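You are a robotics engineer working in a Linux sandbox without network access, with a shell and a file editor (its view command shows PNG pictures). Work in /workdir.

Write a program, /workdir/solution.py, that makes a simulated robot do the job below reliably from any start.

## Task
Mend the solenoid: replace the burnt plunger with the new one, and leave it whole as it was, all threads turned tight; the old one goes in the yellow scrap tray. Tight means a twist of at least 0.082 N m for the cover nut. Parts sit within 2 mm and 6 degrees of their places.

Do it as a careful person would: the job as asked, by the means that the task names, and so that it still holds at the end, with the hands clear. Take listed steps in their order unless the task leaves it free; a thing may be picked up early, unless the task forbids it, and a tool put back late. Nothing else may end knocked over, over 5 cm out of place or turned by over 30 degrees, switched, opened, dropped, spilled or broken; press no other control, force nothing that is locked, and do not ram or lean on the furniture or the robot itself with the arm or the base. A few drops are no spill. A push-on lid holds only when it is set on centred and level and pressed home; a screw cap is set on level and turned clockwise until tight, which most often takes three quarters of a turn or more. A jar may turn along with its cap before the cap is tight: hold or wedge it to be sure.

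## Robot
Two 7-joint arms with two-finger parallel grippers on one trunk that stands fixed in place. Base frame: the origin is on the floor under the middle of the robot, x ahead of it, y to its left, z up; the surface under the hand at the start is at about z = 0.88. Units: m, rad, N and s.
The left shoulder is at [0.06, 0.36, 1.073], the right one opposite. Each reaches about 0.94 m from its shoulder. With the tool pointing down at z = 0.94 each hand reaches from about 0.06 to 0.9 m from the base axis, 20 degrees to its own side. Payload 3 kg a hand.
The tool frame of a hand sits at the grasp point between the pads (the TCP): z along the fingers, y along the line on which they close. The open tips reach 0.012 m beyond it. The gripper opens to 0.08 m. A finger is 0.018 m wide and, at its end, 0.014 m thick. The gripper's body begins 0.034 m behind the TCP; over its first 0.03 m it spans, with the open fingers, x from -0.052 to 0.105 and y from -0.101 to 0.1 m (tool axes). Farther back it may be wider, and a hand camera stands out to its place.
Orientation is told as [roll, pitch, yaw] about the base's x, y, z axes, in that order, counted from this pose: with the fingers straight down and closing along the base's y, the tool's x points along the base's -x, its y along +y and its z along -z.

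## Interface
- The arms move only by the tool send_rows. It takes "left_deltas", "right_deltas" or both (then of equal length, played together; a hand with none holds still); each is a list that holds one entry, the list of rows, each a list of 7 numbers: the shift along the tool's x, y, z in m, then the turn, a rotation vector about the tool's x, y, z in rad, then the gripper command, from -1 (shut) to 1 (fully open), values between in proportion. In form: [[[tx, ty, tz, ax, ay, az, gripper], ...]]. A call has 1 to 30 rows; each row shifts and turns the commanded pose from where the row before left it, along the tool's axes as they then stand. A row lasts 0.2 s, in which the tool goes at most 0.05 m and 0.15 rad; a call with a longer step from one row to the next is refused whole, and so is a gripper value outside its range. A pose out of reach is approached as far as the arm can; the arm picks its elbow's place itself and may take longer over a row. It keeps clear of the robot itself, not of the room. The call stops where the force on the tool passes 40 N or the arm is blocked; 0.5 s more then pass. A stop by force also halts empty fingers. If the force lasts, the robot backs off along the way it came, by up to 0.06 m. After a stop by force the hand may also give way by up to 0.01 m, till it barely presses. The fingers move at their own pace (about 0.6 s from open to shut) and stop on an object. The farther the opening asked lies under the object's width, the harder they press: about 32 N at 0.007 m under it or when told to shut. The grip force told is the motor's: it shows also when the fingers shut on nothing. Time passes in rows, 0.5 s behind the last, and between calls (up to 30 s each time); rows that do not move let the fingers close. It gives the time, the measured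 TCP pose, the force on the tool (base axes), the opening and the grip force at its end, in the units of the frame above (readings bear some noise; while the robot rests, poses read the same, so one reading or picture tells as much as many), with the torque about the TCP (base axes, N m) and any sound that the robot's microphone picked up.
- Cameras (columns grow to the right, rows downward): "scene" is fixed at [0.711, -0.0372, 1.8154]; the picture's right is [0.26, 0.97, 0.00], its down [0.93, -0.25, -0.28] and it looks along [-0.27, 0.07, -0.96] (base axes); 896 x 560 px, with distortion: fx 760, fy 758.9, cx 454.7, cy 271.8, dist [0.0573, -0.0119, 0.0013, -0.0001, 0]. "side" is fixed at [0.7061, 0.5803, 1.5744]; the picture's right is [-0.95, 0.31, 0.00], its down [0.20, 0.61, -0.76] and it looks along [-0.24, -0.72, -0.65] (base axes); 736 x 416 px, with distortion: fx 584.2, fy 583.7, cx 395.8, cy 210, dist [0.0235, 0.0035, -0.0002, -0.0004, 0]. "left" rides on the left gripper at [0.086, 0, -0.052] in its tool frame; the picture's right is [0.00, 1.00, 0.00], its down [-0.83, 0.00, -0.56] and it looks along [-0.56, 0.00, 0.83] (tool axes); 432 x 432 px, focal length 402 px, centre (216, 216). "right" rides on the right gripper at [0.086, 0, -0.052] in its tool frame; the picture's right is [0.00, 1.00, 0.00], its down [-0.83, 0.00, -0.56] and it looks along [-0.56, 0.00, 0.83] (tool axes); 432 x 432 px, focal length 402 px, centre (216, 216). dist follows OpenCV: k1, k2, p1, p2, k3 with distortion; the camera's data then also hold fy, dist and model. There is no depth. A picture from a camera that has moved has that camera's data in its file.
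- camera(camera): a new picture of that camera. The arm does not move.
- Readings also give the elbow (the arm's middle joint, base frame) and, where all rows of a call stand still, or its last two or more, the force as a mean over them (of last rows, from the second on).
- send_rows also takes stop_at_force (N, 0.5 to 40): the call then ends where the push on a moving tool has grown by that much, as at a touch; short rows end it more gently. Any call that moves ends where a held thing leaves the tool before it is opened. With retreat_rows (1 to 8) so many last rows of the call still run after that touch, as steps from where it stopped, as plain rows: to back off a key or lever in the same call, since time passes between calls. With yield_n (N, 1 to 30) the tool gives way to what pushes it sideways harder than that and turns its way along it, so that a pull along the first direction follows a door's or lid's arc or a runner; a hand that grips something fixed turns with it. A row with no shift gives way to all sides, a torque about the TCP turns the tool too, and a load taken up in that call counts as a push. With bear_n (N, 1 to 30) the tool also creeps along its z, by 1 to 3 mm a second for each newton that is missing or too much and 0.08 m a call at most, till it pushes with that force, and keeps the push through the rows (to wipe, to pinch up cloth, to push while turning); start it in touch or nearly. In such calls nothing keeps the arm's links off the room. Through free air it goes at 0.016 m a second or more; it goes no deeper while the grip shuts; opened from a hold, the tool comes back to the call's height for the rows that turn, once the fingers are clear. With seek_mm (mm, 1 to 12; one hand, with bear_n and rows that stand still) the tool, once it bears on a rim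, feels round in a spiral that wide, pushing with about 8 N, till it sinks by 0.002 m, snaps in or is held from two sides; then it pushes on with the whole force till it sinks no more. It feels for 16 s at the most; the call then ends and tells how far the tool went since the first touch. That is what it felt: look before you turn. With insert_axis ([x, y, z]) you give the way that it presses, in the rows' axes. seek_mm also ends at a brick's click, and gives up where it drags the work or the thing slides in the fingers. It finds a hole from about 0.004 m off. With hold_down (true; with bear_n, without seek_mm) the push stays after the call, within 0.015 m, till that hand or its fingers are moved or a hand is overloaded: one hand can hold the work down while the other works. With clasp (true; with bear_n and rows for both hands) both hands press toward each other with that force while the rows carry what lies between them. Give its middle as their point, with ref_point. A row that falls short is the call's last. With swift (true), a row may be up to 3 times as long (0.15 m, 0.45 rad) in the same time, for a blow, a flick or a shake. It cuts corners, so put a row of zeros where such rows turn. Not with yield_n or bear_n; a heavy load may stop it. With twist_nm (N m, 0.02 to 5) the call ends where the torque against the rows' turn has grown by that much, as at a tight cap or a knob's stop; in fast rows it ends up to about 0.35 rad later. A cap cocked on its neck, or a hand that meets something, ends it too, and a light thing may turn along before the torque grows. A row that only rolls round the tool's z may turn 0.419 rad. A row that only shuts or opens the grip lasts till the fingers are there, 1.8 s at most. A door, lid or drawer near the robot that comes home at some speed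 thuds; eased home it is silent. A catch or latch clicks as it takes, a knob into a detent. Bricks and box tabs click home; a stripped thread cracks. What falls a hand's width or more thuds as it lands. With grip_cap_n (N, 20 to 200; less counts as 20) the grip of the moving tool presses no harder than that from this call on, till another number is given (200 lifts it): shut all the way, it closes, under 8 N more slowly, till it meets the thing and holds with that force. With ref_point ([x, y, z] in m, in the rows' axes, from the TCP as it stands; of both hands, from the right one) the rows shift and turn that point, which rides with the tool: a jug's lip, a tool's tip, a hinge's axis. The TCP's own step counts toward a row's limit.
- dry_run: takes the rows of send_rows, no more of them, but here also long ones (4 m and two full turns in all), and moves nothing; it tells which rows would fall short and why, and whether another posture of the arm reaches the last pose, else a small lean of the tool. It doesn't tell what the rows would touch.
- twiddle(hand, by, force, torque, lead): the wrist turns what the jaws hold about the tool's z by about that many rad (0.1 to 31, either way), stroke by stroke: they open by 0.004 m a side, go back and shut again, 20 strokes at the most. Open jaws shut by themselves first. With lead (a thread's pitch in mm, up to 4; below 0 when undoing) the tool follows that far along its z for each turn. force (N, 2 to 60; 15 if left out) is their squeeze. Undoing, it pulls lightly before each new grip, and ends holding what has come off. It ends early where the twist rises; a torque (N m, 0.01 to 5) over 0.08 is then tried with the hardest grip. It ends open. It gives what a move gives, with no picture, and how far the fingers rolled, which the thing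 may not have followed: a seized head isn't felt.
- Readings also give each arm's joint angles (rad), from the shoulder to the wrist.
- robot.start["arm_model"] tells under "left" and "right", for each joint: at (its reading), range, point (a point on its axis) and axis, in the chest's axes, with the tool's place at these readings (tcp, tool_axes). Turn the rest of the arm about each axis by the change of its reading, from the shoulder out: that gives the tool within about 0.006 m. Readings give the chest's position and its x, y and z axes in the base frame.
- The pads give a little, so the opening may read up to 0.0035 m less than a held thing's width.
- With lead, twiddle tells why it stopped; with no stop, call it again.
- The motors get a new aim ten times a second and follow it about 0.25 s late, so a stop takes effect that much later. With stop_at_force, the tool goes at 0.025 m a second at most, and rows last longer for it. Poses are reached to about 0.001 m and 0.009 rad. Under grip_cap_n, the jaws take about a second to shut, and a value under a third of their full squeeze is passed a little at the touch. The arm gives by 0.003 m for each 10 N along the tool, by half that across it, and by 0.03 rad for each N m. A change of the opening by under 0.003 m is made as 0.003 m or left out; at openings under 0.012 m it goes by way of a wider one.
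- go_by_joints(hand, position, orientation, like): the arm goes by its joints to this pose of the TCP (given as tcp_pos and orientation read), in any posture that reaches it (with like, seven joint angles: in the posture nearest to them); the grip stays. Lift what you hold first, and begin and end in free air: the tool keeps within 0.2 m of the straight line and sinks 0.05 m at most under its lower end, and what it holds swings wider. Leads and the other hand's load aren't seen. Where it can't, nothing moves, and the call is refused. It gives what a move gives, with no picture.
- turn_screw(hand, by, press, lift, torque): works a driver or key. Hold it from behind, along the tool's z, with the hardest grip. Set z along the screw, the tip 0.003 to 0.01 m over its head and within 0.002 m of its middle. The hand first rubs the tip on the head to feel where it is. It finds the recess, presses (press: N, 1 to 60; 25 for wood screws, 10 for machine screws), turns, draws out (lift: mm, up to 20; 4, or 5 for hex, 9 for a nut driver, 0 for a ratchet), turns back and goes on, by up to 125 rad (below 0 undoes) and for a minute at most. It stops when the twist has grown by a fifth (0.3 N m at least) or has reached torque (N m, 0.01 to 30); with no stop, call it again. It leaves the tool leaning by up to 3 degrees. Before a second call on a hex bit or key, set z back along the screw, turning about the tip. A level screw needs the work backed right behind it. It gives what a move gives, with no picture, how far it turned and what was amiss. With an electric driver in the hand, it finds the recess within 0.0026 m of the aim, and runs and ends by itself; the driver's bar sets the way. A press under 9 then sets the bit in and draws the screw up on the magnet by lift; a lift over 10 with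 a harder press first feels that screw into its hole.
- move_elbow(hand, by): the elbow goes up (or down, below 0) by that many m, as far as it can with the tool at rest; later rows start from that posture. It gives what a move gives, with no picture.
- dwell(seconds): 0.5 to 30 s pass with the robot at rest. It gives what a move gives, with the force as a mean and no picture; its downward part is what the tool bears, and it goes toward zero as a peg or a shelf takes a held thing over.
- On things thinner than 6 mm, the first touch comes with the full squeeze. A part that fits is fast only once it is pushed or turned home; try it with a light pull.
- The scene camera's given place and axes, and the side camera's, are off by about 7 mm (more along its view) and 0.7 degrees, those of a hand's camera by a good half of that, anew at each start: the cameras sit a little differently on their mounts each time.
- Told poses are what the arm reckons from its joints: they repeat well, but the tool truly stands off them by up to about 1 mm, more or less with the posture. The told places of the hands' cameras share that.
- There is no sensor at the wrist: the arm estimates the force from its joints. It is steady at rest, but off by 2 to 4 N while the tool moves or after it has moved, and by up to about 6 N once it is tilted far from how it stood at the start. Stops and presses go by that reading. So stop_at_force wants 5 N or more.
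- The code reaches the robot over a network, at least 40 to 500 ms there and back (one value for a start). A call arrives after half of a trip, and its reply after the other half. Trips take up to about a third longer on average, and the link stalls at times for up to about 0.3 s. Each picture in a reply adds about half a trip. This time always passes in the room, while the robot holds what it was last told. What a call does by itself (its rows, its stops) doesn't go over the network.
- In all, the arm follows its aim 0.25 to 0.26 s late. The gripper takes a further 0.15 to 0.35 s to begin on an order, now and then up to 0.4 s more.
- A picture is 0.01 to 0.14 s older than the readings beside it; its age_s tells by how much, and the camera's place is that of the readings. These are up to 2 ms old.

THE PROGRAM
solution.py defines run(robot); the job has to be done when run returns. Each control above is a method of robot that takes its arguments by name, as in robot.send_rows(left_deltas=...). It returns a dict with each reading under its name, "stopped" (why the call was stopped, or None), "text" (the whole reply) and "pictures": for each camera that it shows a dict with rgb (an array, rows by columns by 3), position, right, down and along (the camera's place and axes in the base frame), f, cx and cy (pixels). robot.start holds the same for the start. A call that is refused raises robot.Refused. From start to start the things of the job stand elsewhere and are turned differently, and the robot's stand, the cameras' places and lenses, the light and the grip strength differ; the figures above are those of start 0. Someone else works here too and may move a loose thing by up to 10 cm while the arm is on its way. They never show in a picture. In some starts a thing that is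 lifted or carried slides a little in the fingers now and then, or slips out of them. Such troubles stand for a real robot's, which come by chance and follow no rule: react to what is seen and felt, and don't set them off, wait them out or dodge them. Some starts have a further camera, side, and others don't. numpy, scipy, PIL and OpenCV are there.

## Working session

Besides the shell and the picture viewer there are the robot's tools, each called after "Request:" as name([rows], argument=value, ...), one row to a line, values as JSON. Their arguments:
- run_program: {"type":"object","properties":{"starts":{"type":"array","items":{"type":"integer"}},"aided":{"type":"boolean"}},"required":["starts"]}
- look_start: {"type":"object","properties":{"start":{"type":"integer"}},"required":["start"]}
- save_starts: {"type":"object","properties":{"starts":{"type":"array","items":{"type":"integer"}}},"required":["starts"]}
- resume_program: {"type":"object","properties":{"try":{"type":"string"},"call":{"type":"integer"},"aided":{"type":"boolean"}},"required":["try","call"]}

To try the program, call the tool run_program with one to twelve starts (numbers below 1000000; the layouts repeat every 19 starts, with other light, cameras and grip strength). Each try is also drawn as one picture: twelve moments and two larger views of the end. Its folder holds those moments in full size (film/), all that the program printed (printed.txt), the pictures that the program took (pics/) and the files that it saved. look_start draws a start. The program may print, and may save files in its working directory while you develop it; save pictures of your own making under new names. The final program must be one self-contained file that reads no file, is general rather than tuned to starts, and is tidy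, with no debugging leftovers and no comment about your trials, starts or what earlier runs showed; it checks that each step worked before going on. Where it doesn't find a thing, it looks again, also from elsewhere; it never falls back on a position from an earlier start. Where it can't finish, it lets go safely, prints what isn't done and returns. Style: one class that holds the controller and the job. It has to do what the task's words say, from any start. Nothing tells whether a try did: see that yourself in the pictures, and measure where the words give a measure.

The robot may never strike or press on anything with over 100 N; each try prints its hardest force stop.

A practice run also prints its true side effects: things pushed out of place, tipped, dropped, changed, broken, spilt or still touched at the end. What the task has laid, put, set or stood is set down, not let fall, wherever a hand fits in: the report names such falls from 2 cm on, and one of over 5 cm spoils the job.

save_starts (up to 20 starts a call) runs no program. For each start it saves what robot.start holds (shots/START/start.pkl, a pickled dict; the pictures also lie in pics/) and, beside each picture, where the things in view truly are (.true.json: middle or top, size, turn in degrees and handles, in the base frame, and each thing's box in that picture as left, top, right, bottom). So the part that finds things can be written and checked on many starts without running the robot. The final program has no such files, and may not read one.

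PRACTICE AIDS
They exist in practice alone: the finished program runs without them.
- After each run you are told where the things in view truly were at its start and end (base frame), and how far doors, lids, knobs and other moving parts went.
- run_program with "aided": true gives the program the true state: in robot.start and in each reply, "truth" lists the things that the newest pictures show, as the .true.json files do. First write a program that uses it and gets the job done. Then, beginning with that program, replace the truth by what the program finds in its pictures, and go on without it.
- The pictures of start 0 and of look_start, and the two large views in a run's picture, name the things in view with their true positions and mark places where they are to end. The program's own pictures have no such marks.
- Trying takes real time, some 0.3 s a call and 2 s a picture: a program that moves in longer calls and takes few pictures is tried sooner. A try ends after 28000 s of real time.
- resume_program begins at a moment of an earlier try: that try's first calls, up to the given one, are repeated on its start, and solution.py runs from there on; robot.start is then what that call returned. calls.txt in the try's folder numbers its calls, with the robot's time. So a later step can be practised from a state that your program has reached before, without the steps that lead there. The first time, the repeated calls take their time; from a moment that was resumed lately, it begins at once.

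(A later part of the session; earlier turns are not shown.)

```bash
cd /workdir && cat src/e_job.py
```

```text
# ---------------------------------------------------------------- the robot

SHOULDER = np.array([0.06, 0.36, 0.0])      # the left one, from the chest
WRIST_REACH = 0.695
ROLL_MIDDLE, ROLL_SPAN = -0.8, 2.55         # the hand's yaws, counted from the way the arm points
PARKING = {'left': (0.40, 0.45, 1.25), 'right': (0.45, -0.40, 1.40)}
GRIPPER = np.array([[x, y, z] for x in np.arange(-0.06, 0.111, 0.01) for y in np.arange(-0.11, 0.111, 0.01)
                    for z in (-0.034, -0.08, -0.15)
                    if (x < 0.055 or abs(y) < 0.045) and (z > -0.1 or np.hypot(x, y) < 0.07)])
FINGER = np.array([[x, y, z] for x in (-9, 9) for y, z in ((2, 10), (14, 10), (18, -8), (28, -20))]) * MM
WRIST = at_height(np.r_[circle(0.07), circle(0.035)], -0.06)
CRUISE, LOOKOUT = 0.16, 0.18    # heights of the TCP over the table: between places, and to look about
WITHDRAWAL = 0.05       # how far the fingers draw back from what they have let go
DRAG = 0.036            # how far they drag a part that is to tip over
ABOVE_SEAL = 0.0915     # lowest height at which the fingers open without catching the seal
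RIGHTING = 0.7          # the hand's lean as it takes a lying part that is to be stood up
OVERTURNING = 1.2       # its greatest lean, as it stands a part that was upside down on its edge
LEANS = (-0.45, -0.3, -0.15, 0.0, 0.2, 0.45, RIGHTING, 0.85)
TOUCH = 6.0             # N
SHUT = 0.0
STROKE = TURN / 6       # the dome leaves the fingers room for a sixth of a turn
THREAD_STROKES, PITCH = 36, 1 * MM
SNUG, TIGHT = 0.12, 0.19    # N m; well over the 0.082 that the nuts need
TRIES, ATTEMPTS = 8, 16
PROBES = [(0, 0), (1, 0), (-1, 0), (0.5, 0.9), (-0.5, -0.9), (0.5, -0.9), (-0.5, 0.9), (0, 0), (2, 0), (-2, 0),
          (1.5, 0.9), (-1.5, -0.9), (1.5, -0.9), (-1.5, 0.9), (0, 1.8), (0, -1.8)]

CALIBRATION_VIEWS = [(0.26, 0.0, 0.0, 0.052), (0.2, 0.0, -0.3, 0.019), (0.15, 1.4, 0.0, 0.052),
                     (0.15, 0.0, 0.0, 0.019), (0.15, -1.5, 0.0, 0.052), (0.15, -3.0, 0.0, 0.019)]


class Setback(Exception):
    """An attempt went wrong in a way that another may put right."""


class Failure(Exception):
    """A step can't be done."""


def rows_through(pose, goals, opening):
    rows = []
    for goal in goals:
        step = relative(pose, goal)
        shift, turn = np.round(step.t, 4), np.round(rotation_vector(step.R), 4)
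        pose = compose(pose, frame(shift, rotation(turn)))
        rows.append(row(opening, shift, turn))
    return rows


def row(opening, shift=(0, 0, 0), turn=(0, 0, 0)):
    return [float(value) for value in (*shift, *turn, np.clip(opening / 0.04 - 1, -1, 1))]


def pinch(kind, lean):
    """The point of the pads that takes a fallen part: near their lowest corner, and clear of a flange's lugs."""
    return np.array([4.8 if kind.upturned else -7 * lean, 0, 6.5]) * MM


def leaning_grasp(kind, pose, yaw, lean):
    return outward(pose, kind.handle * UP) - tool_axes(yaw, lean) @ pinch(kind, lean)


def grasp_outcome(kind, pose, yaw, lean):
    """What comes of taking the part with the hand in this attitude.

    slant: its tilt in the fingers          skew: how far the fingers have to swing it round
    stands: whether it can be stood up      lean: the hand's lean for that, or else for laying it down as it was
    """
    tool = frame(leaning_grasp(kind, pose, yaw, lean), tool_axes(yaw, lean))
    leans = np.arange(-0.7, (OVERTURNING if kind.upturned else LEANS[-1]) + 0.01, 0.05)
    ups = np.array([np.sin(leans), 0 * leans, -np.cos(leans)])
    leans = leans[(GRIPPER @ ups).min(0) > (inward(tool, hull(kind, pose)) @ ups).min(0)]
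    axis = pose.R[:, 2] @ tool.R
    slant = wrap(np.arctan2(axis[0], -axis[2]), np.pi if kind is NUT else TURN)
    righted = np.clip(slant, leans[0], leans[-1])
    stands = abs(slant - righted) < kind.leeway and abs(axis[1]) < 0.4
    lean = righted if stands else lean
    return Record(slant=slant, skew=abs(axis[1]), stands=stands, lean=lean if abs(lean) > 0.05 else 0.0)


def thing(kind, fitted=False, stud=None):
    """What is known of one thing.

    pose: where it is, if it is loose and has been seen     fitted: whether it is in its place on the solenoid
    spot: the patch of table that is kept for it            yaw: that of the hand when it last handled it
    lost_at: where it was lost, until it is found           barred: attitudes in which the hand didn't get to it
    raised: how many strokes a nut is above its seat        usual: its kind when it isn't upside down
    """
    return Record(kind=kind, usual=kind, stud=stud, fitted=fitted, pose=None, spot=None, yaw=None, lost_at=None,
                  barred=[], raised=0)


class SolenoidRepair:
    """Does the whole job with the left hand and its camera; the right hand keeps out of the way."""

    def __init__(self, robot):
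        self.robot, self.readings = robot, robot.start
        self.shoulder = robot.start['chest position'] + SHOULDER
        self.mount = relative(self.tool(), camera_pose(robot.start['pictures']['left']))
        self.opening = self.readings['left_finger_gap']
        self.table = 0.88
        self.map = self.held = self.side = None
        self.solenoid, self.tray, self.new = thing(CLOSED), thing(TRAY), thing(NEW)
        self.cover, self.shield, self.burnt = thing(COVER, True), thing(SHIELD, True), thing(BURNT, True)
        self.nuts = [thing(NUT, True, stud) for stud in range(len(STUDS))]
        self.parts = [self.cover, self.shield, self.new, self.burnt, *self.nuts]
        self.blocked, self.surveyed = [], []

    # ------------------------------------------------------------ moving

    def tool(self, hand='left'):
        axes = Rotation.from_euler('xyz', self.readings[hand + '_orientation']).as_matrix() @ tool_axes(0.0)
        return frame(self.readings[hand + '_tcp_pos'], axes)

    def azimuth(self, point):
        return bearing(point - self.shoulder)

    def middle_yaw(self, point):
        return self.azimuth(point) + ROLL_MIDDLE

    def attitude(self):
        """The hand's yaw, counted as far round as the wrist has rolled, and its lean."""
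        tool = self.tool()
        rough = self.azimuth(tool.t) + self.readings['left_joint angles'][6]
        yaw = rough + wrap(bearing(tool.R[:, 1]) - np.pi / 2 - rough)
        return yaw, rotation_vector(tool_axes(yaw).T @ tool.R)[1]

    def wrist(self, position, yaw, lean):
        along = tool_axes(yaw, lean)[:, 2]
        arm = position - 0.21 * along - self.shoulder
        across = arm - (arm @ along) * along
        return self.shoulder + arm - 0.088 * across / np.linalg.norm(across)

    def stretch(self, position, yaw, lean):
        return np.linalg.norm(self.wrist(position, yaw, lean) - self.shoulder) / WRIST_REACH

    def reaches(self, position, yaw, lean=0.0, roll=0.0):
        """Whether the arm gets to this pose with so much roll to spare either way."""
        return self.stretch(position, yaw, lean) < 1 and abs(yaw - self.middle_yaw(position)) + roll < ROLL_SPAN

    def send(self, rows, **options):
        """Plays the rows; tells whether they ran to their end. Only a stop that was asked for is no setback."""
        for first in range(0, len(rows), 30):
            self.readings = self.robot.send_rows(left_deltas=[rows[first:first + 30]], **options)
            stopped, gap = self.readings['stopped'] or '', self.readings['left_finger_gap']
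            if self.held and (gap < self.held.kind.width - 3 * MM or 'left the tool' in stopped):
                self.note_slip()
            if stopped and not (options and 'as much as was asked' in stopped):
                raise Setback(stopped)
            if stopped:
                return False
        return True

    def note_slip(self):
        """A part that slips out over its place on the solenoid has most likely fallen back there."""
        item, self.held = self.held.item, None
        item.lost_at = at_height(self.tool().t, self.table)
        item.fitted = apart(item.lost_at, self.on_solenoid(0.0, item.stud)) < 0.01
        raise Setback(f'the {item.kind.name} slipped out of the fingers')

    def move(self, position, yaw, lean=0.0, step=0.04, **options):
        """Goes straight there. The way is reckoned from the measured pose, so each move mends the last one's error."""
        start = self.tool()
        here, there = np.r_[start.t, self.attitude()], np.r_[position, yaw, lean]
        count = int(max(np.linalg.norm((there - here)[:3]) / step, np.linalg.norm((there - here)[3:]) / 0.13)) + 1
        goals = [frame(stage[:3], tool_axes(*stage[3:])) for stage in np.linspace(here, there, count + 1)[1:]]
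        return self.send(rows_through(start, goals, self.opening), **options)

    def rise(self, height, step=0.02, **options):
        start = self.tool()
        goals = [frame(start.t + z * UP, start.R) for z in np.linspace(0, height, int(abs(height) / step) + 2)[1:]]
        return self.send(rows_through(start, goals, self.opening), **options)

    def grip(self, opening):
        self.opening = opening
        self.send([row(opening)])

    def cruising_height(self):
        return self.table + max(CRUISE, 0.115 + np.linalg.norm(self.held.pose.t) if self.held else 0.0)

    def travel(self, position, yaw, lean=0.0, opening=None):
        """Goes over everything on the table to the position, or to cruising height above it."""
        height, step = self.cruising_height(), 0.025 if self.held else 0.04
        if self.tool().t[2] < height - 0.01:
            self.rise(height - self.tool().t[2])
        self.opening = self.opening if opening is None else opening
        goal = at_height(position, max(height, position[2]))
        stages = np.linspace(np.r_[self.tool().t, self.attitude()], np.r_[goal, yaw, lean], 9)[1:-1]
        if any(self.stretch(stage[:3], *stage[3:]) > 1.01 for stage in stages):
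            nearer = at_height(self.shoulder[:2] + 0.55 * heading(self.azimuth(goal)), goal[2])
            self.move(nearer, *self.attitude(), step)
            self.move(nearer, yaw, lean, step)
        self.move(goal, yaw, lean, step)
        off = relative(self.tool(), frame(goal, tool_axes(yaw, lean)))
        self.trace('SHORT', off.t * 1e3, rotation_vector(off.R)) if np.linalg.norm(off.t) > 0.005 or np.linalg.norm(rotation_vector(off.R)) > 0.03 else None  # dev
        return np.linalg.norm(off.t) < 0.01 and np.linalg.norm(rotation_vector(off.R)) < 0.1

    def park(self):
        self.travel(np.array(PARKING['left']), 0.0)

    def park_right_hand(self):
        start = self.tool('right')
        goals = [frame(point, start.R) for point in np.linspace(start.t, PARKING['right'], 16)[1:]]
        rows = rows_through(start, goals, self.readings['right_finger_gap'])
        self.readings = self.robot.send_rows(right_deltas=[rows])

    # ------------------------------------------------------------ choosing places and attitudes

    def obstacles(self, ignored):
        """The known things as upright cylinders with a margin: their middles, radii and heights."""
        found = [(self.solenoid.pose.t, *size) for size in ((0.058, 0.058), (0.038, 0.083), (0.028, 0.099))]
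        found += [(self.on_solenoid(0.0, stud), 0.013, 0.099) for stud in range(len(STUDS))]
        for item in self.parts:
            if item.pose and item is not ignored:
                middle, body = middle_of(item.kind, item.pose), hull(item.kind, item.pose)
                found.append((middle, apart(body, middle).max() + 0.008, body[:, 2].max() - self.table + 0.005))
        return found

    def crowding(self, position, yaw, lean=0.0, item=None):
        """How many points of the hand may dip into something at this pose, with the fingers round the item, if any.

        The map only bounds heights from above, so the known things count for more.
        """
        finger = FINGER + [0, (item.kind.width + 0.014 if item else self.opening) / 2, 0]
        points = outward(frame(position, tool_axes(yaw, lean)), np.r_[GRIPPER, finger, finger * [1, -1, 1]])
        points = np.r_[points, self.wrist(position, yaw, lean) + WRIST] - self.table * UP
        mapped = points[:, 2] < map_value(self.map.heights, self.map.corner, points[None])[0]
        known = [(points[:, 2] < height) & (apart(points, middle) < radius)
                 for middle, radius, height in self.obstacles(item)]
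        return mapped.sum() + 10 * (np.any(known, 0) | (points[:, 2] < 0)).sum()

    def attitudes(self, position, yaws, leans, swing=0.0):
        """Those of the yaws and leans that are within reach there and on the way down."""
        options = [(yaw + turns * TURN, lean) for yaw in wrap(np.array(yaws)) for turns in (-1, 0, 1) for lean in leans]
        return [(yaw, lean) for yaw, lean in options if self.reaches(position, yaw, lean, swing)
                and self.reaches(at_height(position, self.table + CRUISE), yaw, lean)]

    def choose_attitude(self, position, yaws, liked, leans=(0.0,), swing=0.0, item=None):
        """The attitude that has most room, and else is nearest to upright and to the liked yaw."""
        def cost(option):
            yaw, lean = option
            crowding = max(self.crowding(position, yaw + side * swing, lean, item) for side in (-1, 1))
            return 0.3 * crowding + 30 * abs(lean) + abs(wrap(yaw - liked))

        options = self.attitudes(position, yaws, leans, swing)
        if not options:
            raise Failure('it is out of reach')
        return min(options, key=cost)

    def spot_is_free(self, item, spot, squeeze=0.85, risk=0):
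        """Whether the item has room there, and the hand in each pose in which it will set it down and take it up."""
        others = [(self.solenoid.pose, 0.06), (self.tray.pose, 0.075)] + [(blocked, 0.04) for blocked in self.blocked]
        others += [(other.pose or other.spot, other.kind.room) for other in self.parts if other is not item]
        if any(apart(spot.t, pose.t) < squeeze * (item.kind.room + room) for pose, room in others if pose):
            return False
        hands = [(spot.t + item.kind.grip * UP, spot.yaw, 0.0)]
        if self.held:
            grasp = self.resting_grasp(spot.t, spot.yaw, self.held.lean)
            along = tool_axes(spot.yaw, self.held.lean)[:, 2]
            hands += [(grasp - back * along, spot.yaw, self.held.lean) for back in (0.0, WITHDRAWAL + DRAG)]
            if not self.held.stands:
                way = spot.yaw + np.pi * (self.held.slant > 0 and item.kind is not NUT)
                hands.append((grasp, self.middle_yaw(grasp) + wrap(way - self.middle_yaw(grasp)), RIGHTING))
        return all(self.reaches(grasp, yaw, lean) and self.reaches(at_height(grasp, self.table + LOOKOUT), yaw, lean)
                   and self.crowding(grasp, yaw, lean, item) <= risk for grasp, yaw, lean in hands)

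    def choose_spot(self, item):
        """Keeps a patch of bare table near the solenoid for the item, with a yaw at which the gripper fits there."""
        if item.spot and self.spot_is_free(item, item.spot):
< truncated lines 271-663 >
...nd self.touch_down(place, yaw, lean)):
            self.blocked.append(item.spot)
            raise Setback(f'something is in the way of the {item.kind.name}')
        self.trace('set down', self.held.kind.name, (self.carried().t - item.spot.t) * 1e3, held.stands, held.lean)  # dev
        if item.kind.upturned:
            # Drawn toward the hand with its edge pressed on the table, the part tips between the pads.
            self.move(self.tool().t + at_height(np.sign(lean) * DRAG * heading(yaw), -0.006), yaw, lean, 0.003)
        item.pose, item.yaw = upright(place, yaw_of(self.carried())), yaw
        self.let_go(0.012)
        if held.stands and not item.kind.upturned:
            self.look_again(item, self.look_at(place, 0.2) if lean else self.look())
        else:
            self.search(item)

    # ------------------------------------------------------------ at the solenoid

    def on_solenoid(self, height, stud=None):
        return outward(self.solenoid.pose, at_height(np.zeros(2) if stud is None else STUDS[stud] * MM, height))

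    def work_yaw(self):
        return self.side + wrap(yaw_of(self.solenoid.pose) - self.side, STROKE)

    def approach_solenoid(self, stud=None, turn=0.0, opening=None):
        """Goes above a stud with the fingers beside the dome, or above the middle with them between the studs."""
        def plan(pose):
            place, yaw = self.on_solenoid(0.095, stud), yaw_of(pose) + np.pi
            if stud is None:
                liked = self.azimuth(place) if self.solenoid.yaw is None else self.solenoid.yaw
                self.side = self.solenoid.yaw = self.choose_attitude(place, yaw + np.arange(3) * TURN / 3, liked)[0]
            else:
                yaw += stud * TURN / 3
                self.side = self.choose_attitude(place, [yaw, yaw + np.pi], yaw, swing=STROKE / 2)[0]
            return place, self.side + turn, 0.0

        self.move(at_height(self.approach(self.solenoid, plan, opening)[0], self.cruising_height()), self.side + turn)

    def watch_solenoid(self):
        """Follows the solenoid's small shifts from close by."""
        view, before = self.look(), self.solenoid.pose
        if not self.see(self.solenoid, view) or apart(self.solenoid.pose.t, before.t) > 0.006:
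            raise Setback('the solenoid is not where it was')
        return view

    def reach_into(self, height, opening, stud=None, turn=0.0):
        """Brings the open fingers down round a part of the solenoid; gives how far above that height they stopped."""
        self.approach_solenoid(stud, turn, opening)
        self.lower(self.on_solenoid(0.125, stud), self.work_yaw() + turn)
        self.watch_solenoid()
        self.move(self.on_solenoid(0.112, stud), self.work_yaw() + turn, step=0.01)
        return self.lower(self.on_solenoid(height, stud), self.work_yaw() + turn, step=0.003)

    def take_out(self, item):
        """Lifts a part off the solenoid."""
        kind = item.kind
        if kind is NUT:
            self.unscrew(item)
            pose = upright(self.on_solenoid(kind.home, item.stud), self.attitude()[0])
        else:
            short = self.reach_into(kind.take, kind.opening)
            self.trace('take out', item.kind.name, short * 1e3)  # dev
            pose = upright(self.on_solenoid(kind.home + max(short - 0.003, 0.0)), yaw_of(self.solenoid.pose))
        self.take_hold(item, pose)
        if not self.rise(kind.mouth - kind.home + 0.004, 0.004, stop_at_force=12):
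            self.held, item.fitted = None, True
            raise Setback(f'the {kind.name} is caught')
        if item is self.cover:
            self.solenoid.kind = OPEN

    def seat(self, view, stud):
        """Where the held part has to go, by the studs: the seal and the cover have some play on them."""
        closed = self.solenoid.kind is CLOSED
        model = (unmeasured(SEAL_MODEL + (cover_model(77, False) if closed else []))
                 + stud_model(80 if closed else 77, [stud] if closed else range(3)))
        slack = np.array([0.5 * MM, 0.5 * MM, 1e-5, 1e-5, 1e-5, 1e-5 if closed else 0.012])
        fit = refine(view, model, self.solenoid.pose, slack, (4, 3, 2), self.hidden())
        self.trace('studs', (fit.t - self.solenoid.pose.t) @ view.tool.R * 1e3, np.degrees(yaw_of(relative(self.solenoid.pose, fit))), len(fit.matches[0]))  # dev
        return upright(outward(fit, at_height(np.zeros(2) if stud is None else STUDS[stud] * MM, 0.0)), yaw_of(fit))

    def insert(self, turn=0.0):
        """Slips the held part into its place with light, straight tries round the spot where it ought to enter."""
        kind, stud = self.held.kind, self.held.item.stud
        self.approach_solenoid(stud, turn)
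        yaw = self.work_yaw() + turn
        goal = max(kind.home - 0.003, ABOVE_SEAL - self.held.pose.t[2])
        for number, probe in enumerate(PROBES):
            if number % 4 == 0:
                self.move(self.hand_position(self.on_solenoid(0.108, stud), yaw, 0.0), yaw, step=0.015)
                view = self.watch_solenoid()
                self.check_hold(view)
                seat = self.seat(view, stud)
                if kind is COVER:
                    yaw = self.attitude()[0] + wrap(yaw_of(seat) - yaw_of(self.carried()), kind.period)
            aim = seat.t + upright(seat.t, yaw).R @ at_height(probe, 0.0) * (0.7 * MM if kind is NUT else 1.2 * MM)
            for height in (0.007, 0.004, 0.002):
                self.lower(self.hand_position(aim + (kind.mouth + height) * UP, yaw, 0.0), yaw)
            off = (self.carried().t - seat.t) @ self.tool().R * 1e3  # dev
            self.lower(self.hand_position(aim + goal * UP, yaw, 0.0), yaw, step=0.0015)
            self.trace('PECK', kind.name, number, off[:2], 'z', round((self.carried().t[2] - seat.t[2]) * 1e3, 1))  # dev
            if self.carried().t[2] < seat.t[2] + max(goal, kind.home) + 0.003:
                return
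            self.rise(0.004)
        raise Setback(f'the {kind.name} does not go in')

    def put_in(self, item):
        """Fits the new plunger, the shield or the cover."""
        self.fetch(item)
        self.insert()
        item.fitted = True
        self.let_go(0.007)
        self.solenoid.kind = CLOSED if item is self.cover else OPEN
        if not self.is_home(item):
            raise Setback(f'the {item.kind.name} does not sit in its place')

    def set_aside(self, item):
        """Sees to it that the item is off the solenoid, in a known place."""
        if item.fitted:
            self.take_out(item)
            self.lay_down()
        elif not item.pose:
            self.search(item)
        if item.pose.t[2] > self.table + 0.04:
            self.pick_up_anyhow(item)
            self.lay_down()

    def fetch(self, item):
        """Picks the item up with the hand upright; one that cannot be taken so is first set down anew."""
        for _ in range(TRIES):
            self.set_aside(item)
            if item.kind is not BURNT and self.is_handy(item):
                return self.pick_up(item)
            self.pick_up_anyhow(item)
            if item.kind is BURNT and self.held.stands and not self.held.lean:
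                return
            self.lay_down()
        raise Failure(f'the {item.kind.name} cannot be stood up within reach')

    def is_home(self, item):
        view = self.watch_solenoid()
        home = upright(self.on_solenoid(item.kind.home), yaw_of(self.solenoid.pose))
        around = [Record(**{**vars(solid), 'z': solid.z - item.kind.home}) for solid in unmeasured(OPEN.model)]
        fit = refine(view, item.kind.model + around, home, standing_slack(item.kind), (8, 4, 3, 2))
        self.trace('home', item.kind.name, (fit.t - home.t) * 1e3, fit.quality)  # dev
        return fit.quality > 0.3 and np.linalg.norm(fit.t - home.t) < 2.5 * MM

    # ------------------------------------------------------------ the nuts

    def grip_height(self, nut):
        return NUT.home + NUT.grip + (np.clip(nut.raised, 0, THREAD_STROKES) - THREAD_STROKES) * PITCH / 6

    def reach_round(self, nut, turn):
        if self.reach_into(self.grip_height(nut), NUT.opening, nut.stud, turn) > 0.003:
            self.note_miss(nut)

    def centre_on(self, nut, way):
        self.move(self.on_solenoid(self.grip_height(nut), nut.stud), self.work_yaw() + way * STROKE / 2, step=0.01)

    def strokes(self, nut, count, way):
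        """Turns the nut clockwise (way 1) or back (-1); the loose solenoid creeps, so the hand centres itself often."""
        roll = np.array([0, 0, way * STROKE / 3])
        stroke = [row(SHUT)] + 3 * [row(SHUT, turn=roll)] + [row(NUT.opening)] + 3 * [row(NUT.opening, turn=-roll)]
        for done in range(0, count, 7):
            self.centre_on(nut, way)
            nut.raised -= way * min(count - done, 7)
            self.send(min(count - done, 7) * stroke)
            self.watch_solenoid()

    def is_loose(self, nut, way):
        """Pulls lightly on the nut: the hand rises only if it comes along."""
        self.centre_on(nut, way)
        self.close_on(nut)
        before = self.tool().t[2]
        self.rise(2 * MM)
        self.send([row(SHUT)])
        self.trace('pull', (self.tool().t[2] - before) * 1e3, self.readings['left_finger_gap'])  # dev
        loose = self.tool().t[2] - before > 0.6 * MM
        self.send([row(SHUT, (0, 0, 2 * MM)), row(NUT.opening)])
        return loose

    def unscrew(self, nut):
        self.reach_round(nut, -STROKE / 2 if nut.raised else 0.0)
        if not nut.raised:
            nut.raised = 1
            self.send([row(SHUT)] + 3 * [row(SHUT, turn=(0, 0, -STROKE / 6))] + [row(NUT.opening)])
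        self.strokes(nut, THREAD_STROKES + 2 - nut.raised, -1)
        for _ in range(TRIES):
            if self.is_loose(nut, -1):
                return
            self.strokes(nut, 3, -1)
        raise Setback('the nut does not come off')

    def start_nut(self, nut):
        """Sets the nut on its stud and turns it until the thread holds it."""
        self.fetch(nut)
        self.insert(STROKE / 2)
        self.held, self.opening, nut.fitted, nut.raised = None, NUT.opening, True, THREAD_STROKES - 1
        self.send([row(SHUT, (0, 0, 0.5 * MM))] + 8 * [row(SHUT, turn=(0, 0, STROKE / 8))] + [row(NUT.opening)])
        self.strokes(nut, 7, 1)
        if self.is_loose(nut, 1):
            nut.raised = THREAD_STROKES + 2
            raise Setback('the nut has not taken the thread')

    def twist(self, angle, torque):
        """Turns the nut on by up to this angle; tells whether the torque was reached."""
        self.grip(SHUT)
        self.readings = self.robot.twiddle(hand='left', by=angle, force=30, torque=torque, lead=PITCH / MM)
        self.opening = NUT.opening
        self.trace('twist', torque, round(np.degrees(self.attitude()[0] - self.work_yaw()), 1), self.readings['text'].split('chest axes')[1].split('\n')[1:])  # dev
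        return 'rose to the torque' in self.readings['text']

    def is_tight(self):
        """Gives a snug nut its last twist. A weak grip rides up on its corners before that torque is reached."""
        if self.twist(0.3, TIGHT):
            return True
        self.grip(SHUT)
        gap = self.readings['left_finger_gap']
        self.trace('gap', gap)  # dev
        self.grip(NUT.opening)
        return gap > NUT.width + 0.45 * MM

    def screw_on(self, nut):
        if nut.fitted and nut.raised < THREAD_STROKES:
            self.reach_round(nut, STROKE / 2)
        else:
            self.start_nut(nut)
        self.strokes(nut, nut.raised - 2, 1)
        for _ in range(TRIES):
            self.centre_on(nut, 1)
            if self.twist(STROKE, SNUG) and self.is_tight():
                self.rise(0.03, 0.01)
                self.look()  # dev
                return
            nut.raised -= 1
            self.watch_solenoid()
        raise Setback('the nut does not draw tight')

    # ------------------------------------------------------------ the job

    def is_over_tray(self, view):
        """Whether the tray's yellow shows on both sides of the held part's foot and before it."""
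        around = 0.018 * heading(self.attitude()[0] + np.pi + np.linspace(-1.4, 1.4, 15))
        pixels = project(view, self.carried().t + at_height(around, 0.0))
        self.trace('over tray', sample(colour_maps(view, 'yellow')[0], pixels[None]).mean())  # dev
        return sample(colour_maps(view, 'yellow')[0], pixels[None]).mean() > 0.7

    def scrap_plunger(self):
        def plan(pose):
            liked = self.azimuth(pose.t)
            place = pose.t + at_height(-0.015 * heading(liked), STEP_UP)
            yaws, leans = liked + 0.3 * np.arange(-3, 4), -0.1 * np.arange(7)
            return place, *self.choose_attitude(place + BURNT.grip * UP, yaws, liked, leans)

        (self.take_out if self.burnt.fitted else self.fetch)(self.burnt)
        for _ in range(TRIES):
            place, yaw, lean = self.approach(self.tray, plan)
            self.travel(self.resting_grasp(place, yaw, lean), yaw, lean)
            if self.touch_down(place, yaw, lean) and self.is_over_tray(self.look()):
                break
        else:
            raise Setback('the plunger does not get down into the tray')
        self.burnt.pose = self.carried()
        self.let_go(0.012)
        self.look()  # dev

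    def steps(self):
        return ([('find the parts', self.prepare)]
                + [(f'take off cover nut {nut.stud + 1}', self.set_aside, nut) for nut in self.nuts]
                + [(f'take off the {item.kind.name}', self.set_aside, item) for item in (self.cover, self.shield)]
                + [('put the burnt plunger in the scrap tray', self.scrap_plunger)]
                + [(f'fit the {item.kind.name}', self.put_in, item) for item in (self.new, self.shield, self.cover)]
                + [(f'screw on cover nut {nut.stud + 1}', self.screw_on, nut) for nut in self.nuts])

    def mend(self):
        steps = self.steps()
        try:
            while steps:
                self.trace('STEP', steps[0][0])  # dev
                self.attempt(*steps[0][1:])
                steps.pop(0)
            print('The solenoid is mended.')
        except (Failure, self.robot.Refused) as reason:
            print(f'Giving up: {reason}. Not done: ' + '; '.join(step[0] for step in steps) + '.')
            self.trace('FAIL', reason)  # dev
        try:
            self.attempt(self.leave)
        except (Failure, self.robot.Refused) as reason:
            print(f'The hand stays where it is: {reason}.')

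    def leave(self):
        """Ends with the hand empty and clear. A part for which no spot is found is set down on what is beneath it."""
        try:
            self.draw_clear()
        except Failure:
            if self.held:
                self.lower(at_height(self.tool().t, self.table + 0.01), *self.attitude())
                self.let_go(0.012)
        self.park()


def run(robot):
    SolenoidRepair(robot).mend()
```

```bash
cd /workdir && sed -n 268,470p src/e_job.py
```

```text
    def choose_spot(self, item):
        """Keeps a patch of bare table near the solenoid for the item, with a yaw at which the gripper fits there."""
        if item.spot and self.spot_is_free(item, item.spot):
            return
        cells, room = self.map.cells[::6, ::6].reshape(-1, 3), self.map.room[::6, ::6].ravel()
        cost = apart(cells, self.solenoid.pose.t) - 3 * np.minimum(room, 0.075)
        for squeeze, risk in ((1.0, 0), (0.85, 0), (0.7, 3), (0.7, 30), (0.5, 150)):
            usable = np.flatnonzero((room > squeeze * (item.kind.room + 0.015)) & (apart(cells, self.shoulder) > 0.36))
            for cell in cells[usable[np.argsort(cost[usable])]]:
                for turn in (0.0, -0.5, 0.5, -1.0, 1.0, -1.5, 1.5, -2.2, -2.9):
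                    item.spot = Record(t=cell, yaw=self.azimuth(cell) + turn)
                    if self.spot_is_free(item, item.spot, squeeze, risk):
                        return
        item.spot = None
        raise Failure(f'there is no room on the table for the {item.kind.name}')

    # ------------------------------------------------------------ looking

    def look(self):
        tool = self.tool()
        picture = self.robot.camera(camera='left')['pictures']['left']
        return make_view(picture, compose(tool, self.mount), tool, self.readings['left_finger_gap'])

    def look_at(self, point, distance, turn=0.0, lean=0.0, opening=None):
        """Looks at the point from this far, as nearly from the side asked for as the arm's reach allows."""
        for share in np.linspace(0, 1, 11):
            yaw = self.azimuth(point) + turn * (1 - share)
            tilt = lean - 0.6 * share
            axes = tool_axes(yaw, tilt)
            position = point - axes @ (self.mount.t + distance * self.mount.R[:, 2])
            if self.reaches(position, yaw, tilt):
                break
        position[2] = max(position[2], self.table + 0.112)
        self.travel(at_height(position, max(position[2], self.table + LOOKOUT)), yaw, tilt, opening)
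        if position[2] < self.table + LOOKOUT - 0.005 and not (self.map and self.crowding(position, yaw, tilt)):
            self.move(position, yaw, tilt)
        return self.look()

    def look_from_above(self):
        self.park()
        picture = self.robot.camera(camera='scene')['pictures']['scene']
        return make_view(picture, camera_pose(picture))

    def hidden(self):
        return [hull(self.held.kind, self.carried())] if self.held else []

    def see(self, item, view):
        """Updates the item's pose if the view shows it standing about where it was; tells whether it does."""
        if item.kind is NUT:
            top, quality = nut_near(view, item.pose.t + NUT.centre * UP, 0.008)
            fit = upright(top - NUT.centre * UP, nut_yaw(view, top)) if quality > 0.76 else None
            self.trace('see nut', quality, fit and (fit.t - item.pose.t) * 1e3)  # dev
        else:
            fit = track(view, item.kind, item.pose, self.hidden())
            if not fit and item is self.solenoid and self.cover.lost_at is not None:
                fit = track(view, CLOSED if item.kind is OPEN else OPEN, item.pose)
            self.trace('see', item.kind.name, fit and fit.quality, fit and (fit.t - item.pose.t) * 1e3)  # dev
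        item.pose = fit or item.pose
        return fit is not None

    def sightings(self, item, view):
        return [fit for fit in find_part(view, item.kind, self.table, self.hidden())
                if fit.quality > (GOOD_FIT if view.tool else 0.4) and apart(fit.t, self.shoulder) < 1.1]

    def look_over(self, point):
        return self.look_at(point, 0.38, 0.0, 0.3, None if self.held else 0.08)

    def lookouts(self, near):
        """Views ever farther afield: round a place, from the scene camera, then over all the table within reach."""
        for turn in (0.0, -1.5, 1.3) if near is not None else ():
            yield self.look_at(near, 0.3, turn, 0.3)
        yield self.look_from_above()
        for radius in (0.5, 0.72):
            for angle in np.arange(-1.0, 0.6, 0.17 / radius):
                yield self.look_over(at_height(self.shoulder[:2] + radius * heading(angle), self.table))

    def changes(self, item, near):
        """The places where the bare table differs from the survey and no known thing is, the nearest first."""
        known = [hull(other.kind, other.pose) for other in self.parts if other.pose and other is not item]
        known.append(outward(self.solenoid.pose, np.r_[at_height(circle(0.06), 0.0), at_height(circle(0.045), 0.095)]))
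        for point, before in sorted(self.surveyed, key=lambda entry: apart(entry[0], near)):
            places = changed_places(before, self.look_over(point), self.map.cells, self.map.room > 0.004, known)
            self.trace('changes', str(np.array(places)[..., :2]).replace('\n', ''))  # dev
            yield from sorted(places, key=lambda place: apart(place, near))

    def suspects(self, item, near):
        """The places where a lost part may have come to rest, the likeliest first."""
        near, centre = at_height(near, self.table), self.solenoid.pose.t
        ring = centre + at_height(0.055 * heading(np.arange(7) * TURN / 7), 0.0)
        for view in islice(self.lookouts(near), 3) if item.kind.colour else ():
            yield from (place for place in colour_places(view, item.kind, self.table) if apart(place, near) < 0.2)
        yield from [self.on_solenoid(0.08)] if apart(near, centre) < 0.05 else [near]
        yield from self.changes(item, near)
        yield from sorted(ring, key=lambda place: apart(place, near))
        yield from outward(self.tray.pose, np.array([[-0.022, 0, 0], [0.022, 0, 0]]))
        for view in islice(self.lookouts(near), 3, None) if item.kind.colour else ():
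            places = colour_places(view, item.kind, self.table)
            yield from (place for place in places if apart(place, self.shoulder) < 0.9)

    def examine(self, item, place):
        """Looks at a place from three sides, past the solenoid. Gives the pose that fits best; it is sure from 1 up."""
        def is_hidden(turn):
            eye = place[:2] - 0.05 * heading(self.azimuth(place) + turn)
            return place[2] < self.table + 0.05 and apart(eye, self.solenoid.pose.t) < 0.05

        kind, turns = item.kind, sorted((1.1, -0.1, -1.3, -2.3, -3.2, 1.7), key=is_hidden)[:3]
        views = [self.look_at(place, 0.22, turn) for turn in sorted(turns)]
        if kind.tilt:
            fit = fit_by_edges(views, kind, place)
            sureness = fit.quality / GOOD_EDGES * (kind is NUT or shows_orange(views, fit) == (kind is NEW))
        else:
            fit = fit_by_colour(views, kind, place, self.solenoid.pose, self.table)
            sureness = fit.quality / GOOD_OVERLAP
        self.trace('examine', place, middle_of(kind, fit) * 1e3, tilt_of(fit), fit.quality, sureness > 1)  # dev
        if tilt_of(fit) < (0.3 if kind.tilt else 0.07) and fit.t[2] < self.table + 0.003:
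            fit = upright(at_height(middle_of(kind, fit), self.table), yaw_of(fit))
        twins = [other.pose for other in self.parts if other.pose and other is not item and other.kind is kind]
        fit.quality = sureness * all(apart(fit.t, pose.t) > 0.009 for pose in twins)
        return fit

    def find_fallen(self, item, near):
        """The first sure fit among the places where a part may be, or else the best of the nearly sure ones."""
        tried, fits = [], []
        for place in self.suspects(item, self.solenoid.pose.t if near is None else near):
            if all(np.linalg.norm(place - other) > 0.018 for other in tried):
                tried.append(place)
                fits.append(self.examine(item, place))
                if fits[-1].quality > 1:
                    break
        return max((fit for fit in fits if fit.quality > 0.8), key=lambda fit: fit.quality, default=None)

    def search(self, item):
        """Finds an item that isn't where it was last seen."""
        self.trace('SEARCH', item.kind.name)  # dev
        before, name = item.pose, item.kind.name
        if item.kind.portable:
            item.pose, item.lost_at = None, middle_of(item.kind, before) if before else item.lost_at
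            fit = self.find_fallen(item, item.lost_at)
            item.kind = ON_ITS_BACK.get(name, item.usual) if fit and tilt_of(fit) > 1.9 else item.usual
        else:
            fit = next((fit for view in self.lookouts(before and before.t) for fit in self.sightings(item, view)), None)
        if not fit:
            raise Failure(f'the {name} is nowhere to be seen')
        item.pose, item.lost_at = counted_on(fit, before, item.kind) if item is self.solenoid and before else fit, None

    def look_again(self, item, view):
        if not self.see(item, view):
            self.search(item)

    def approach(self, item, plan, opening=None):
        """Goes above the item until it is seen at rest. plan gives the hand's position, yaw and lean from its pose."""
        for _ in range(2 * TRIES):
            before = item.pose
            self.travel(*plan(before), opening)
            if not self.see(item, self.look()):
                self.search(item)
                if item.kind.portable and not self.is_handy(item):
                    raise Setback(f'the {item.kind.name} has been moved')
            elif apart(item.pose.t, before.t) < 0.008:
                return plan(item.pose)
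        raise Failure(f'the {item.kind.name} is not seen twice in one place')

    # ------------------------------------------------------------ getting ready

    def prepare(self):
        self.park_right_hand()
        view = self.look_from_above()
        for item in (self.solenoid, self.tray, self.new):
            item.pose = next(iter(self.sightings(item, view)), None)
        for item in (self.solenoid, self.tray):
            if not item.pose:
                self.search(item)
        self.attempt(self.calibrate)
        self.survey()
        self.set_aside(self.new)
        for item in (self.cover, self.shield, *self.nuts):
            self.choose_spot(item)

    def calibrate(self):
        """Finds how the camera truly sits on the hand, and the table's height, from views round the solenoid."""
        views = []
        for distance, turn, lean, opening in CALIBRATION_VIEWS:
            self.grip(opening)
            views.append(self.look_at(self.solenoid.pose.t + 0.08 * UP, distance, turn, lean))
            if len(views) == 2:
                self.mount = mount_by_fingers(views, self.mount)
                views[1].camera = compose(views[1].tool, self.mount)
            if len(views) <= 2:
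                seen = self.sightings(self.solenoid, views[-1])
                self.solenoid.pose = seen[0] if seen else self.solenoid.pose
        for _ in range(2):
            for view in views:
                view.camera = compose(view.tool, self.mount)
            fits = [line_up(view, CLOSED, self.solenoid.pose) for view in views]
            self.trace('calib', [fit and round(fit.quality, 2) for fit in fits])  # dev
            if not all(fit and fit.quality > GOOD_FIT and apart(fit.t, fits[0].t) < 0.006 for fit in fits):
                self.search(self.solenoid)
                raise Setback('the views of the solenoid disagree')
            self.mount, self.solenoid.pose = mount_by_solenoid(views, fits, self.mount)
        self.table = self.solenoid.pose.t[2]
        self.trace('table', self.table, 'mount', self.mount.t * 1e3)  # dev

    def survey(self):
```

```bash
cd /workdir && sed -n 470,668p src/e_job.py
```

```text
    def survey(self):
        """Maps the table on a zigzag from the tray to well past the solenoid."""
        self.grip(0.08)
        known = [(item, radius, height) for item, radius, height
                 in ((self.solenoid, 0.065, 0.0), (self.tray, 0.07, 0.03), (self.new, 0.035, 0.0)) if item.pose]
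        angles = [self.azimuth(item.pose.t) for item, _, _ in known]
        radius = np.clip(apart(self.solenoid.pose.t, self.shoulder) + 0.03, 0.55, 0.66)
        sweep = np.arange(min(angles) - 0.1, max(angles[0] + 0.65, max(angles) + 0.1, 0.4), 0.07 / radius)
        points = [at_height(self.shoulder[:2] + (radius + 0.035 * (-1) ** number) * heading(angle), self.table)
                  for number, angle in enumerate(sweep)]
        self.surveyed = [(point, self.look_over(point)) for point in points]
        self.map = map_table([view for _, view in self.surveyed], self.table, np.mean(points, 0))
        for item, radius, height in known:
            item.pose.t[2] = self.table
            self.map.heights[apart(self.map.cells, item.pose.t) < radius] = height
        # Big things may bulge out over the table that shows at their feet.
        cores = cv2.erode(self.map.heights * (self.map.heights > 0.15), np.ones((21, 21)))
        self.map.heights = np.maximum(self.map.heights, cv2.dilate(cores, np.ones((31, 31))))

    # ------------------------------------------------------------ handling parts

    def attempt(self, action, *arguments):
        """Tries an action until it works. Each one takes up from whatever state the parts are in."""
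        for number in range(ATTEMPTS):
            try:
                if number:
                    self.draw_clear()
                return action(*arguments)
            except Setback as setback:
                print(f'Trying again: {setback}.')
                self.trace('SETBACK', setback)  # dev
        raise Failure('it went wrong at every try')

    def draw_clear(self):
        """Gets the hand up and empty: it lets go of what is fast, and lays down what it carries."""
        if not self.held and self.readings['left_grip_force'] > 5:
            self.grip(self.readings['left_finger_gap'] + 0.005)
        self.rise(max(self.cruising_height() - self.tool().t[2], 0.0), 0.01)
        if self.held:
            self.lay_down()

    def carried(self):
        return compose(self.tool(), self.held.pose)

    def hand_position(self, foot, yaw, lean):
        """Where the TCP has to be for the held part's foot to be at this place."""
        return foot - tool_axes(yaw, lean) @ self.held.pose.t

    def resting_grasp(self, place, yaw, lean):
        """Where the TCP has to be for the held part to rest with its middle over this place."""
        pose = compose(frame(np.zeros(3), tool_axes(yaw, lean)), self.held.pose)
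        return place - at_height(middle_of(self.held.kind, pose), hull(self.held.kind, pose)[:, 2].min())

    def note_miss(self, item):
        """A part that the fingers twice don't find in its place on the solenoid has to be searched for."""
        item.fitted, item.lost_at = item.fitted and item.lost_at is None, self.tool().t
        raise Setback(f'the fingers missed the {item.kind.name}')

    def close_on(self, item):
        self.grip(SHUT)
        if abs(self.readings['left_finger_gap'] - item.kind.width) > 2.5 * MM:
            self.note_miss(item)

    def take_hold(self, item, pose):
        """Shuts the fingers on the item, which has this pose; they draw it to their middle."""
        self.close_on(item)
        self.held = grasp_outcome(item.kind, pose, *self.attitude())
        self.held.item, self.held.kind, self.held.pose = item, item.kind, relative(self.tool(), pose)
        self.held.pose.t[1] = 0.0
        item.pose, item.fitted, item.lost_at, item.barred = None, False, None, []

    def lower(self, position, yaw, lean=0.0, step=0.005):
        """Goes down there until the hand feels something; gives how far above the place it ended."""
        for _ in range(3):
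            before = self.tool().t[2]
            if self.move(position, yaw, lean, step, stop_at_force=TOUCH) or self.tool().t[2] < position[2] + 0.008:
                break
            if before - self.tool().t[2] < 2 * MM:
                break
        return self.tool().t[2] - position[2]

    def descend_on(self, item, position, yaw, lean, step=0.005):
        if self.lower(position, yaw, lean, step) > 0.003:
            item.barred.append((yaw, lean))
            raise Setback(f'the hand met something on its way to the {item.kind.name}')

    def upright_yaws(self, item):
        start = yaw_of(item.pose) + np.pi if item.kind.period else item.yaw or 0.0
        return start + np.arange(0, TURN, item.kind.period or TURN / 24)

    def is_standing(self, item):
        return tilt_of(item.pose) < 0.01 and item.pose.t[2] < self.table + 0.01

    def is_handy(self, item):
        """Whether the item stands on the table where the upright hand has room to take it."""
        grasp = item.pose.t + item.kind.grip * UP
        options = self.attitudes(grasp, self.upright_yaws(item), [0.0]) if self.is_standing(item) else []
        return not item.barred and any(self.crowding(grasp, *option, item) < 30 for option in options)

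    def pick_up(self, item):
        """Takes a handy item from the table, and measures how it sits in the fingers."""
        kind = item.kind

        def plan(pose):
            grasp = at_height(pose.t, self.table + kind.grip)
            liked = self.azimuth(grasp) if item.yaw is None else item.yaw
            return grasp, *self.choose_attitude(grasp, self.upright_yaws(item), liked, item=item)

        grasp, yaw, lean = self.approach(item, plan, kind.width + 0.012)
        self.descend_on(item, grasp + 0.045 * UP, yaw, lean)
        if not self.see(item, self.look()) or apart(item.pose.t, grasp) > 0.004:
            raise Setback(f'the {kind.name} is no longer under the hand')
        yaw += wrap(yaw_of(item.pose) + np.pi - yaw, kind.period) if kind.period else 0.0
        grasp = at_height(item.pose.t, grasp[2])
        self.move(grasp + 0.022 * UP, yaw, lean, 0.01)
        self.descend_on(item, grasp, yaw, lean)
        self.take_hold(item, item.pose)
        self.held.mark = self.held_part(self.look())
        self.trace('held', kind.name, 'by far view', self.held.pose.t * 1e3, 'close', self.held.mark.t * 1e3, self.held.mark.quality, self.readings['left_finger_gap'])  # dev
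        if kind is not NUT and self.held.mark.quality > GOOD_FIT:
            self.held.pose = self.held.mark
        self.rise(0.025, 0.008)

    def pick_up_anyhow(self, item):
        """Takes a part that is toppled, tilted, hemmed in or far off, with the hand leaning as it must."""
        def cost(option):
            yaw, lean = option
            outcome = grasp_outcome(kind, pose, yaw, lean)
            crowding = self.crowding(leaning_grasp(kind, pose, yaw, lean), yaw, lean, item)
            barred = sum(abs(wrap(yaw - old[0])) < 0.5 and abs(lean - old[1]) < 0.2 for old in item.barred)
            left_over = 2 * abs(outcome.slant - outcome.lean) if outcome.stands else 9
            from_below = abs(outcome.slant) > 1.65 and not kind.upturned
            skew = (4 if kind is NUT else 40) * outcome.skew ** 2 + outcome.skew
            ease = abs(lean) + abs(outcome.lean) + 0.2 * abs(yaw - self.azimuth(pose.t))
            return np.sqrt(crowding) + 12 * barred + left_over + 100 * from_below + skew + ease

        if item.kind.colour and self.is_standing(item):
            self.look_again(item, self.look_at(middle_of(item.kind, item.pose), 0.2))
        kind, pose = item.kind, item.pose
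        yaws = bearing(pose.R[:, 2]) + np.arange(24) * TURN / 24
        if kind.upturned and kind.period:
            yaws = self.upright_yaws(item) + np.pi
        options = self.attitudes(outward(pose, kind.handle * UP), yaws, LEANS[:4] if kind.upturned else LEANS)
        if not options or min(map(cost, options)) > 100:
            raise Failure(f'the {kind.name} lies where the hand cannot take it')
        yaw, lean = min(options, key=cost)
        grasp = leaning_grasp(kind, pose, yaw, lean)
        self.trace('ANYHOW', kind.name, yaw - self.azimuth(grasp), lean, 'crowding', self.crowding(grasp, yaw, lean, item), 'cost', cost((yaw, lean)), vars(grasp_outcome(kind, pose, yaw, lean)))  # dev
        if not self.travel(grasp, yaw, lean, kind.width + 0.015):
            item.barred.append((yaw, lean))
            raise Setback(f'the arm does not get above the {kind.name}')
        item.pose, item.lost_at = None, middle_of(kind, pose)
        self.descend_on(item, grasp + 0.015 * UP, yaw, lean)
        self.descend_on(item, grasp, yaw, lean, 0.003)
        self.take_hold(item, pose)
        self.rise(0.025, 0.008)

    def held_part(self, view):
        """How the held part appears to sit in the fingers, if it stands as it did."""
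        kind, pose = self.held.kind, self.carried()
        if kind is NUT:
            top, quality = nut_near(view, pose.t + NUT.centre * UP, 0.004)
            fit = frame(top - NUT.centre * UP, pose.R)
        else:
            fit = refine(view, kind.model, pose, standing_slack(kind, 0.001), (8, 4, 3, 2))
            quality = fit.quality
        seen = relative(view.tool, fit)
        seen.quality = quality
        return seen

    def check_hold(self, view):
        seen = self.held_part(view)
        slide, turn = (seen.t - self.held.mark.t)[::2], yaw_of(relative(self.held.mark, seen))
        self.trace('hold', slide * 1e3, np.degrees(turn), seen.quality, self.readings['left_finger_gap'])  # dev
        if np.linalg.norm(slide) > 1.6 * MM or abs(turn) > 0.03 or seen.quality < 0.5 * self.held.mark.quality:
            raise Setback(f'the {self.held.kind.name} slid in the fingers')

    def touch_down(self, place, yaw, lean):
        """Lowers the held part until it rests at this place; tells whether it got there."""
        position = self.resting_grasp(place, yaw, lean)
        return (self.lower(position + 0.016 * UP, yaw, lean) < 0.004
                and self.lower(position - 0.006 * UP, yaw, lean, 0.002) < 0.018)

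    def let_go(self, play):
        width, self.held = self.held.kind.width, None
        self.grip(width + play)
        self.send(5 * [row(self.opening, (0, 0, -WITHDRAWAL / 5))])

    def lay_down(self):
        """Sets the held part down on its spot, standing if it can be, and makes sure where it is."""
        held, item = self.held, self.held.item
        self.choose_spot(item)
        place, yaw, lean = item.spot.t, item.spot.yaw, held.lean
        if not (self.travel(self.resting_grasp(place, yaw, lean), yaw, lean) and self.touch_down(place, yaw, lean)):
            self.blocked.append(item.spot)
            raise Setback(f'something is in the way of the {item.kind.name}')
        self.trace('set down', self.held.kind.name, (self.carried().t - item.spot.t) * 1e3, held.stands, held.lean)  # dev
        if item.kind.upturned:
            # Drawn toward the hand with its edge pressed on the table, the part tips between the pads.
```

```bash
cd /workdir && for s in 123 124 141; do echo "== $s"; grep -n -B8 -A6 "in the way" runs/027_start$s/trace.txt | cut -c1-220; done
```

```text
== 123
31- 365 c145 p37 see solenoid 0.9259 [0.15 0.24 0.02]
32- 394 c152 p38 see solenoid 0.7615 [ 0.   -0.53 -0.25]
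33- 414 c156 p39 see solenoid 0.7348 [-0.09 -0.82  0.22]
34- 434 c160 p40 see solenoid 0.7778 [-0.4  -0.65  0.11]
35- 456 c164 p41 see solenoid 0.7803 [0.07 0.04 0.03]
36- 477 c168 p42 see solenoid 0.7727 [-0.03 -0.68  0.03]
37- 484 c171 p43 see solenoid 0.7914 [-0.17 -0.33 -0.23]
38- 487 c175 p43 pull 1.9 0.0115
39: 503 c182 p43 SETBACK something is in the way of the cover nut
40- 516 c186 p43 set down cover nut [ 0.62 -0.39 -0.27] True 0.0
41- 519 c189 p44 see nut 0.8823 [ 0.  -0.2  0. ]
42- 519 c189 p44 STEP take off the cover
43- 523 c192 p45 see solenoid 0.9512 [0.25 0.69 0.87]
44- 526 c195 p46 see solenoid 0.8889 [-0.07 -0.29 -0.63]
45- 529 c197 p46 take out cover 0.2062
== 124
19- 225 c101 p29 see solenoid 0.965 [-0.48 -1.57 -0.17]
20- 254 c108 p30 see solenoid 0.9459 [-0.52 -0.14 -0.38]
21- 275 c112 p31 see solenoid 0.925 [ 0.   -0.75  0.44]
22- 296 c116 p32 see solenoid 0.9639 [-0.33  0.35 -0.12]
23- 317 c120 p33 see solenoid 0.875 [-0.5   0.13  0.04]
24- 340 c124 p34 see solenoid 0.901 [-0.18  0.71 -0.42]
25- 347 c127 p35 see solenoid 0.8485 [ 0.09 -0.52  0.31]
26- 351 c131 p35 pull 2.1 0.0113
27: 366 c138 p35 SETBACK something is in the way of the cover nut
28- 379 c142 p35 set down cover nut [ 0.91  0.14 -0.95] True 0.0
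29- 382 c145 p36 see nut 0.8651 [1.17 0.32 0.  ]
30- 382 c145 p36 STEP take off cover nut 3
31- 386 c148 p37 see solenoid 0.8839 [0.52 0.7  0.53]
32- 390 c151 p38 see solenoid 0.9107 [-0.3  -0.46 -0.3 ]
33- 418 c158 p39 see solenoid 0.8705 [ 0.99 -0.55 -0.39]
== 141
31- 389 c154 p39 see solenoid 0.9337 [-0.41 -0.9  -1.2 ]
32- 418 c161 p40 see solenoid 0.8176 [ 0.37 -0.62 -0.07]
33- 439 c165 p41 see solenoid 0.8079 [ 0.31 -0.87  0.37]
34- 461 c169 p42 see solenoid 0.8323 [ 0.55 -0.55 -0.34]
35- 482 c173 p43 see solenoid 0.8608 [ 0.95 -0.98  0.39]
36- 504 c177 p44 see solenoid 0.8491 [ 0.29 -0.74  0.12]
37- 511 c180 p45 see solenoid 0.8084 [ 0.49  0.14 -0.16]
38- 515 c184 p45 pull 2.1 0.0112
39: 530 c191 p45 SETBACK something is in the way of the cover nut
40- 544 c195 p45 set down cover nut [ 0.14 -0.13 -0.04] True 0.0
41- 546 c198 p46 see nut 0.8936 [ 0.4  -0.02  0.  ]
42- 546 c198 p46 STEP take off the cover
43- 550 c201 p47 see solenoid 0.9463 [-0.25  0.64  0.42]
44- 554 c204 p48 see solenoid 0.9533 [-0.28 -1.06 -0.53]
45- 558 c206 p48 take out cover -0.2768
```

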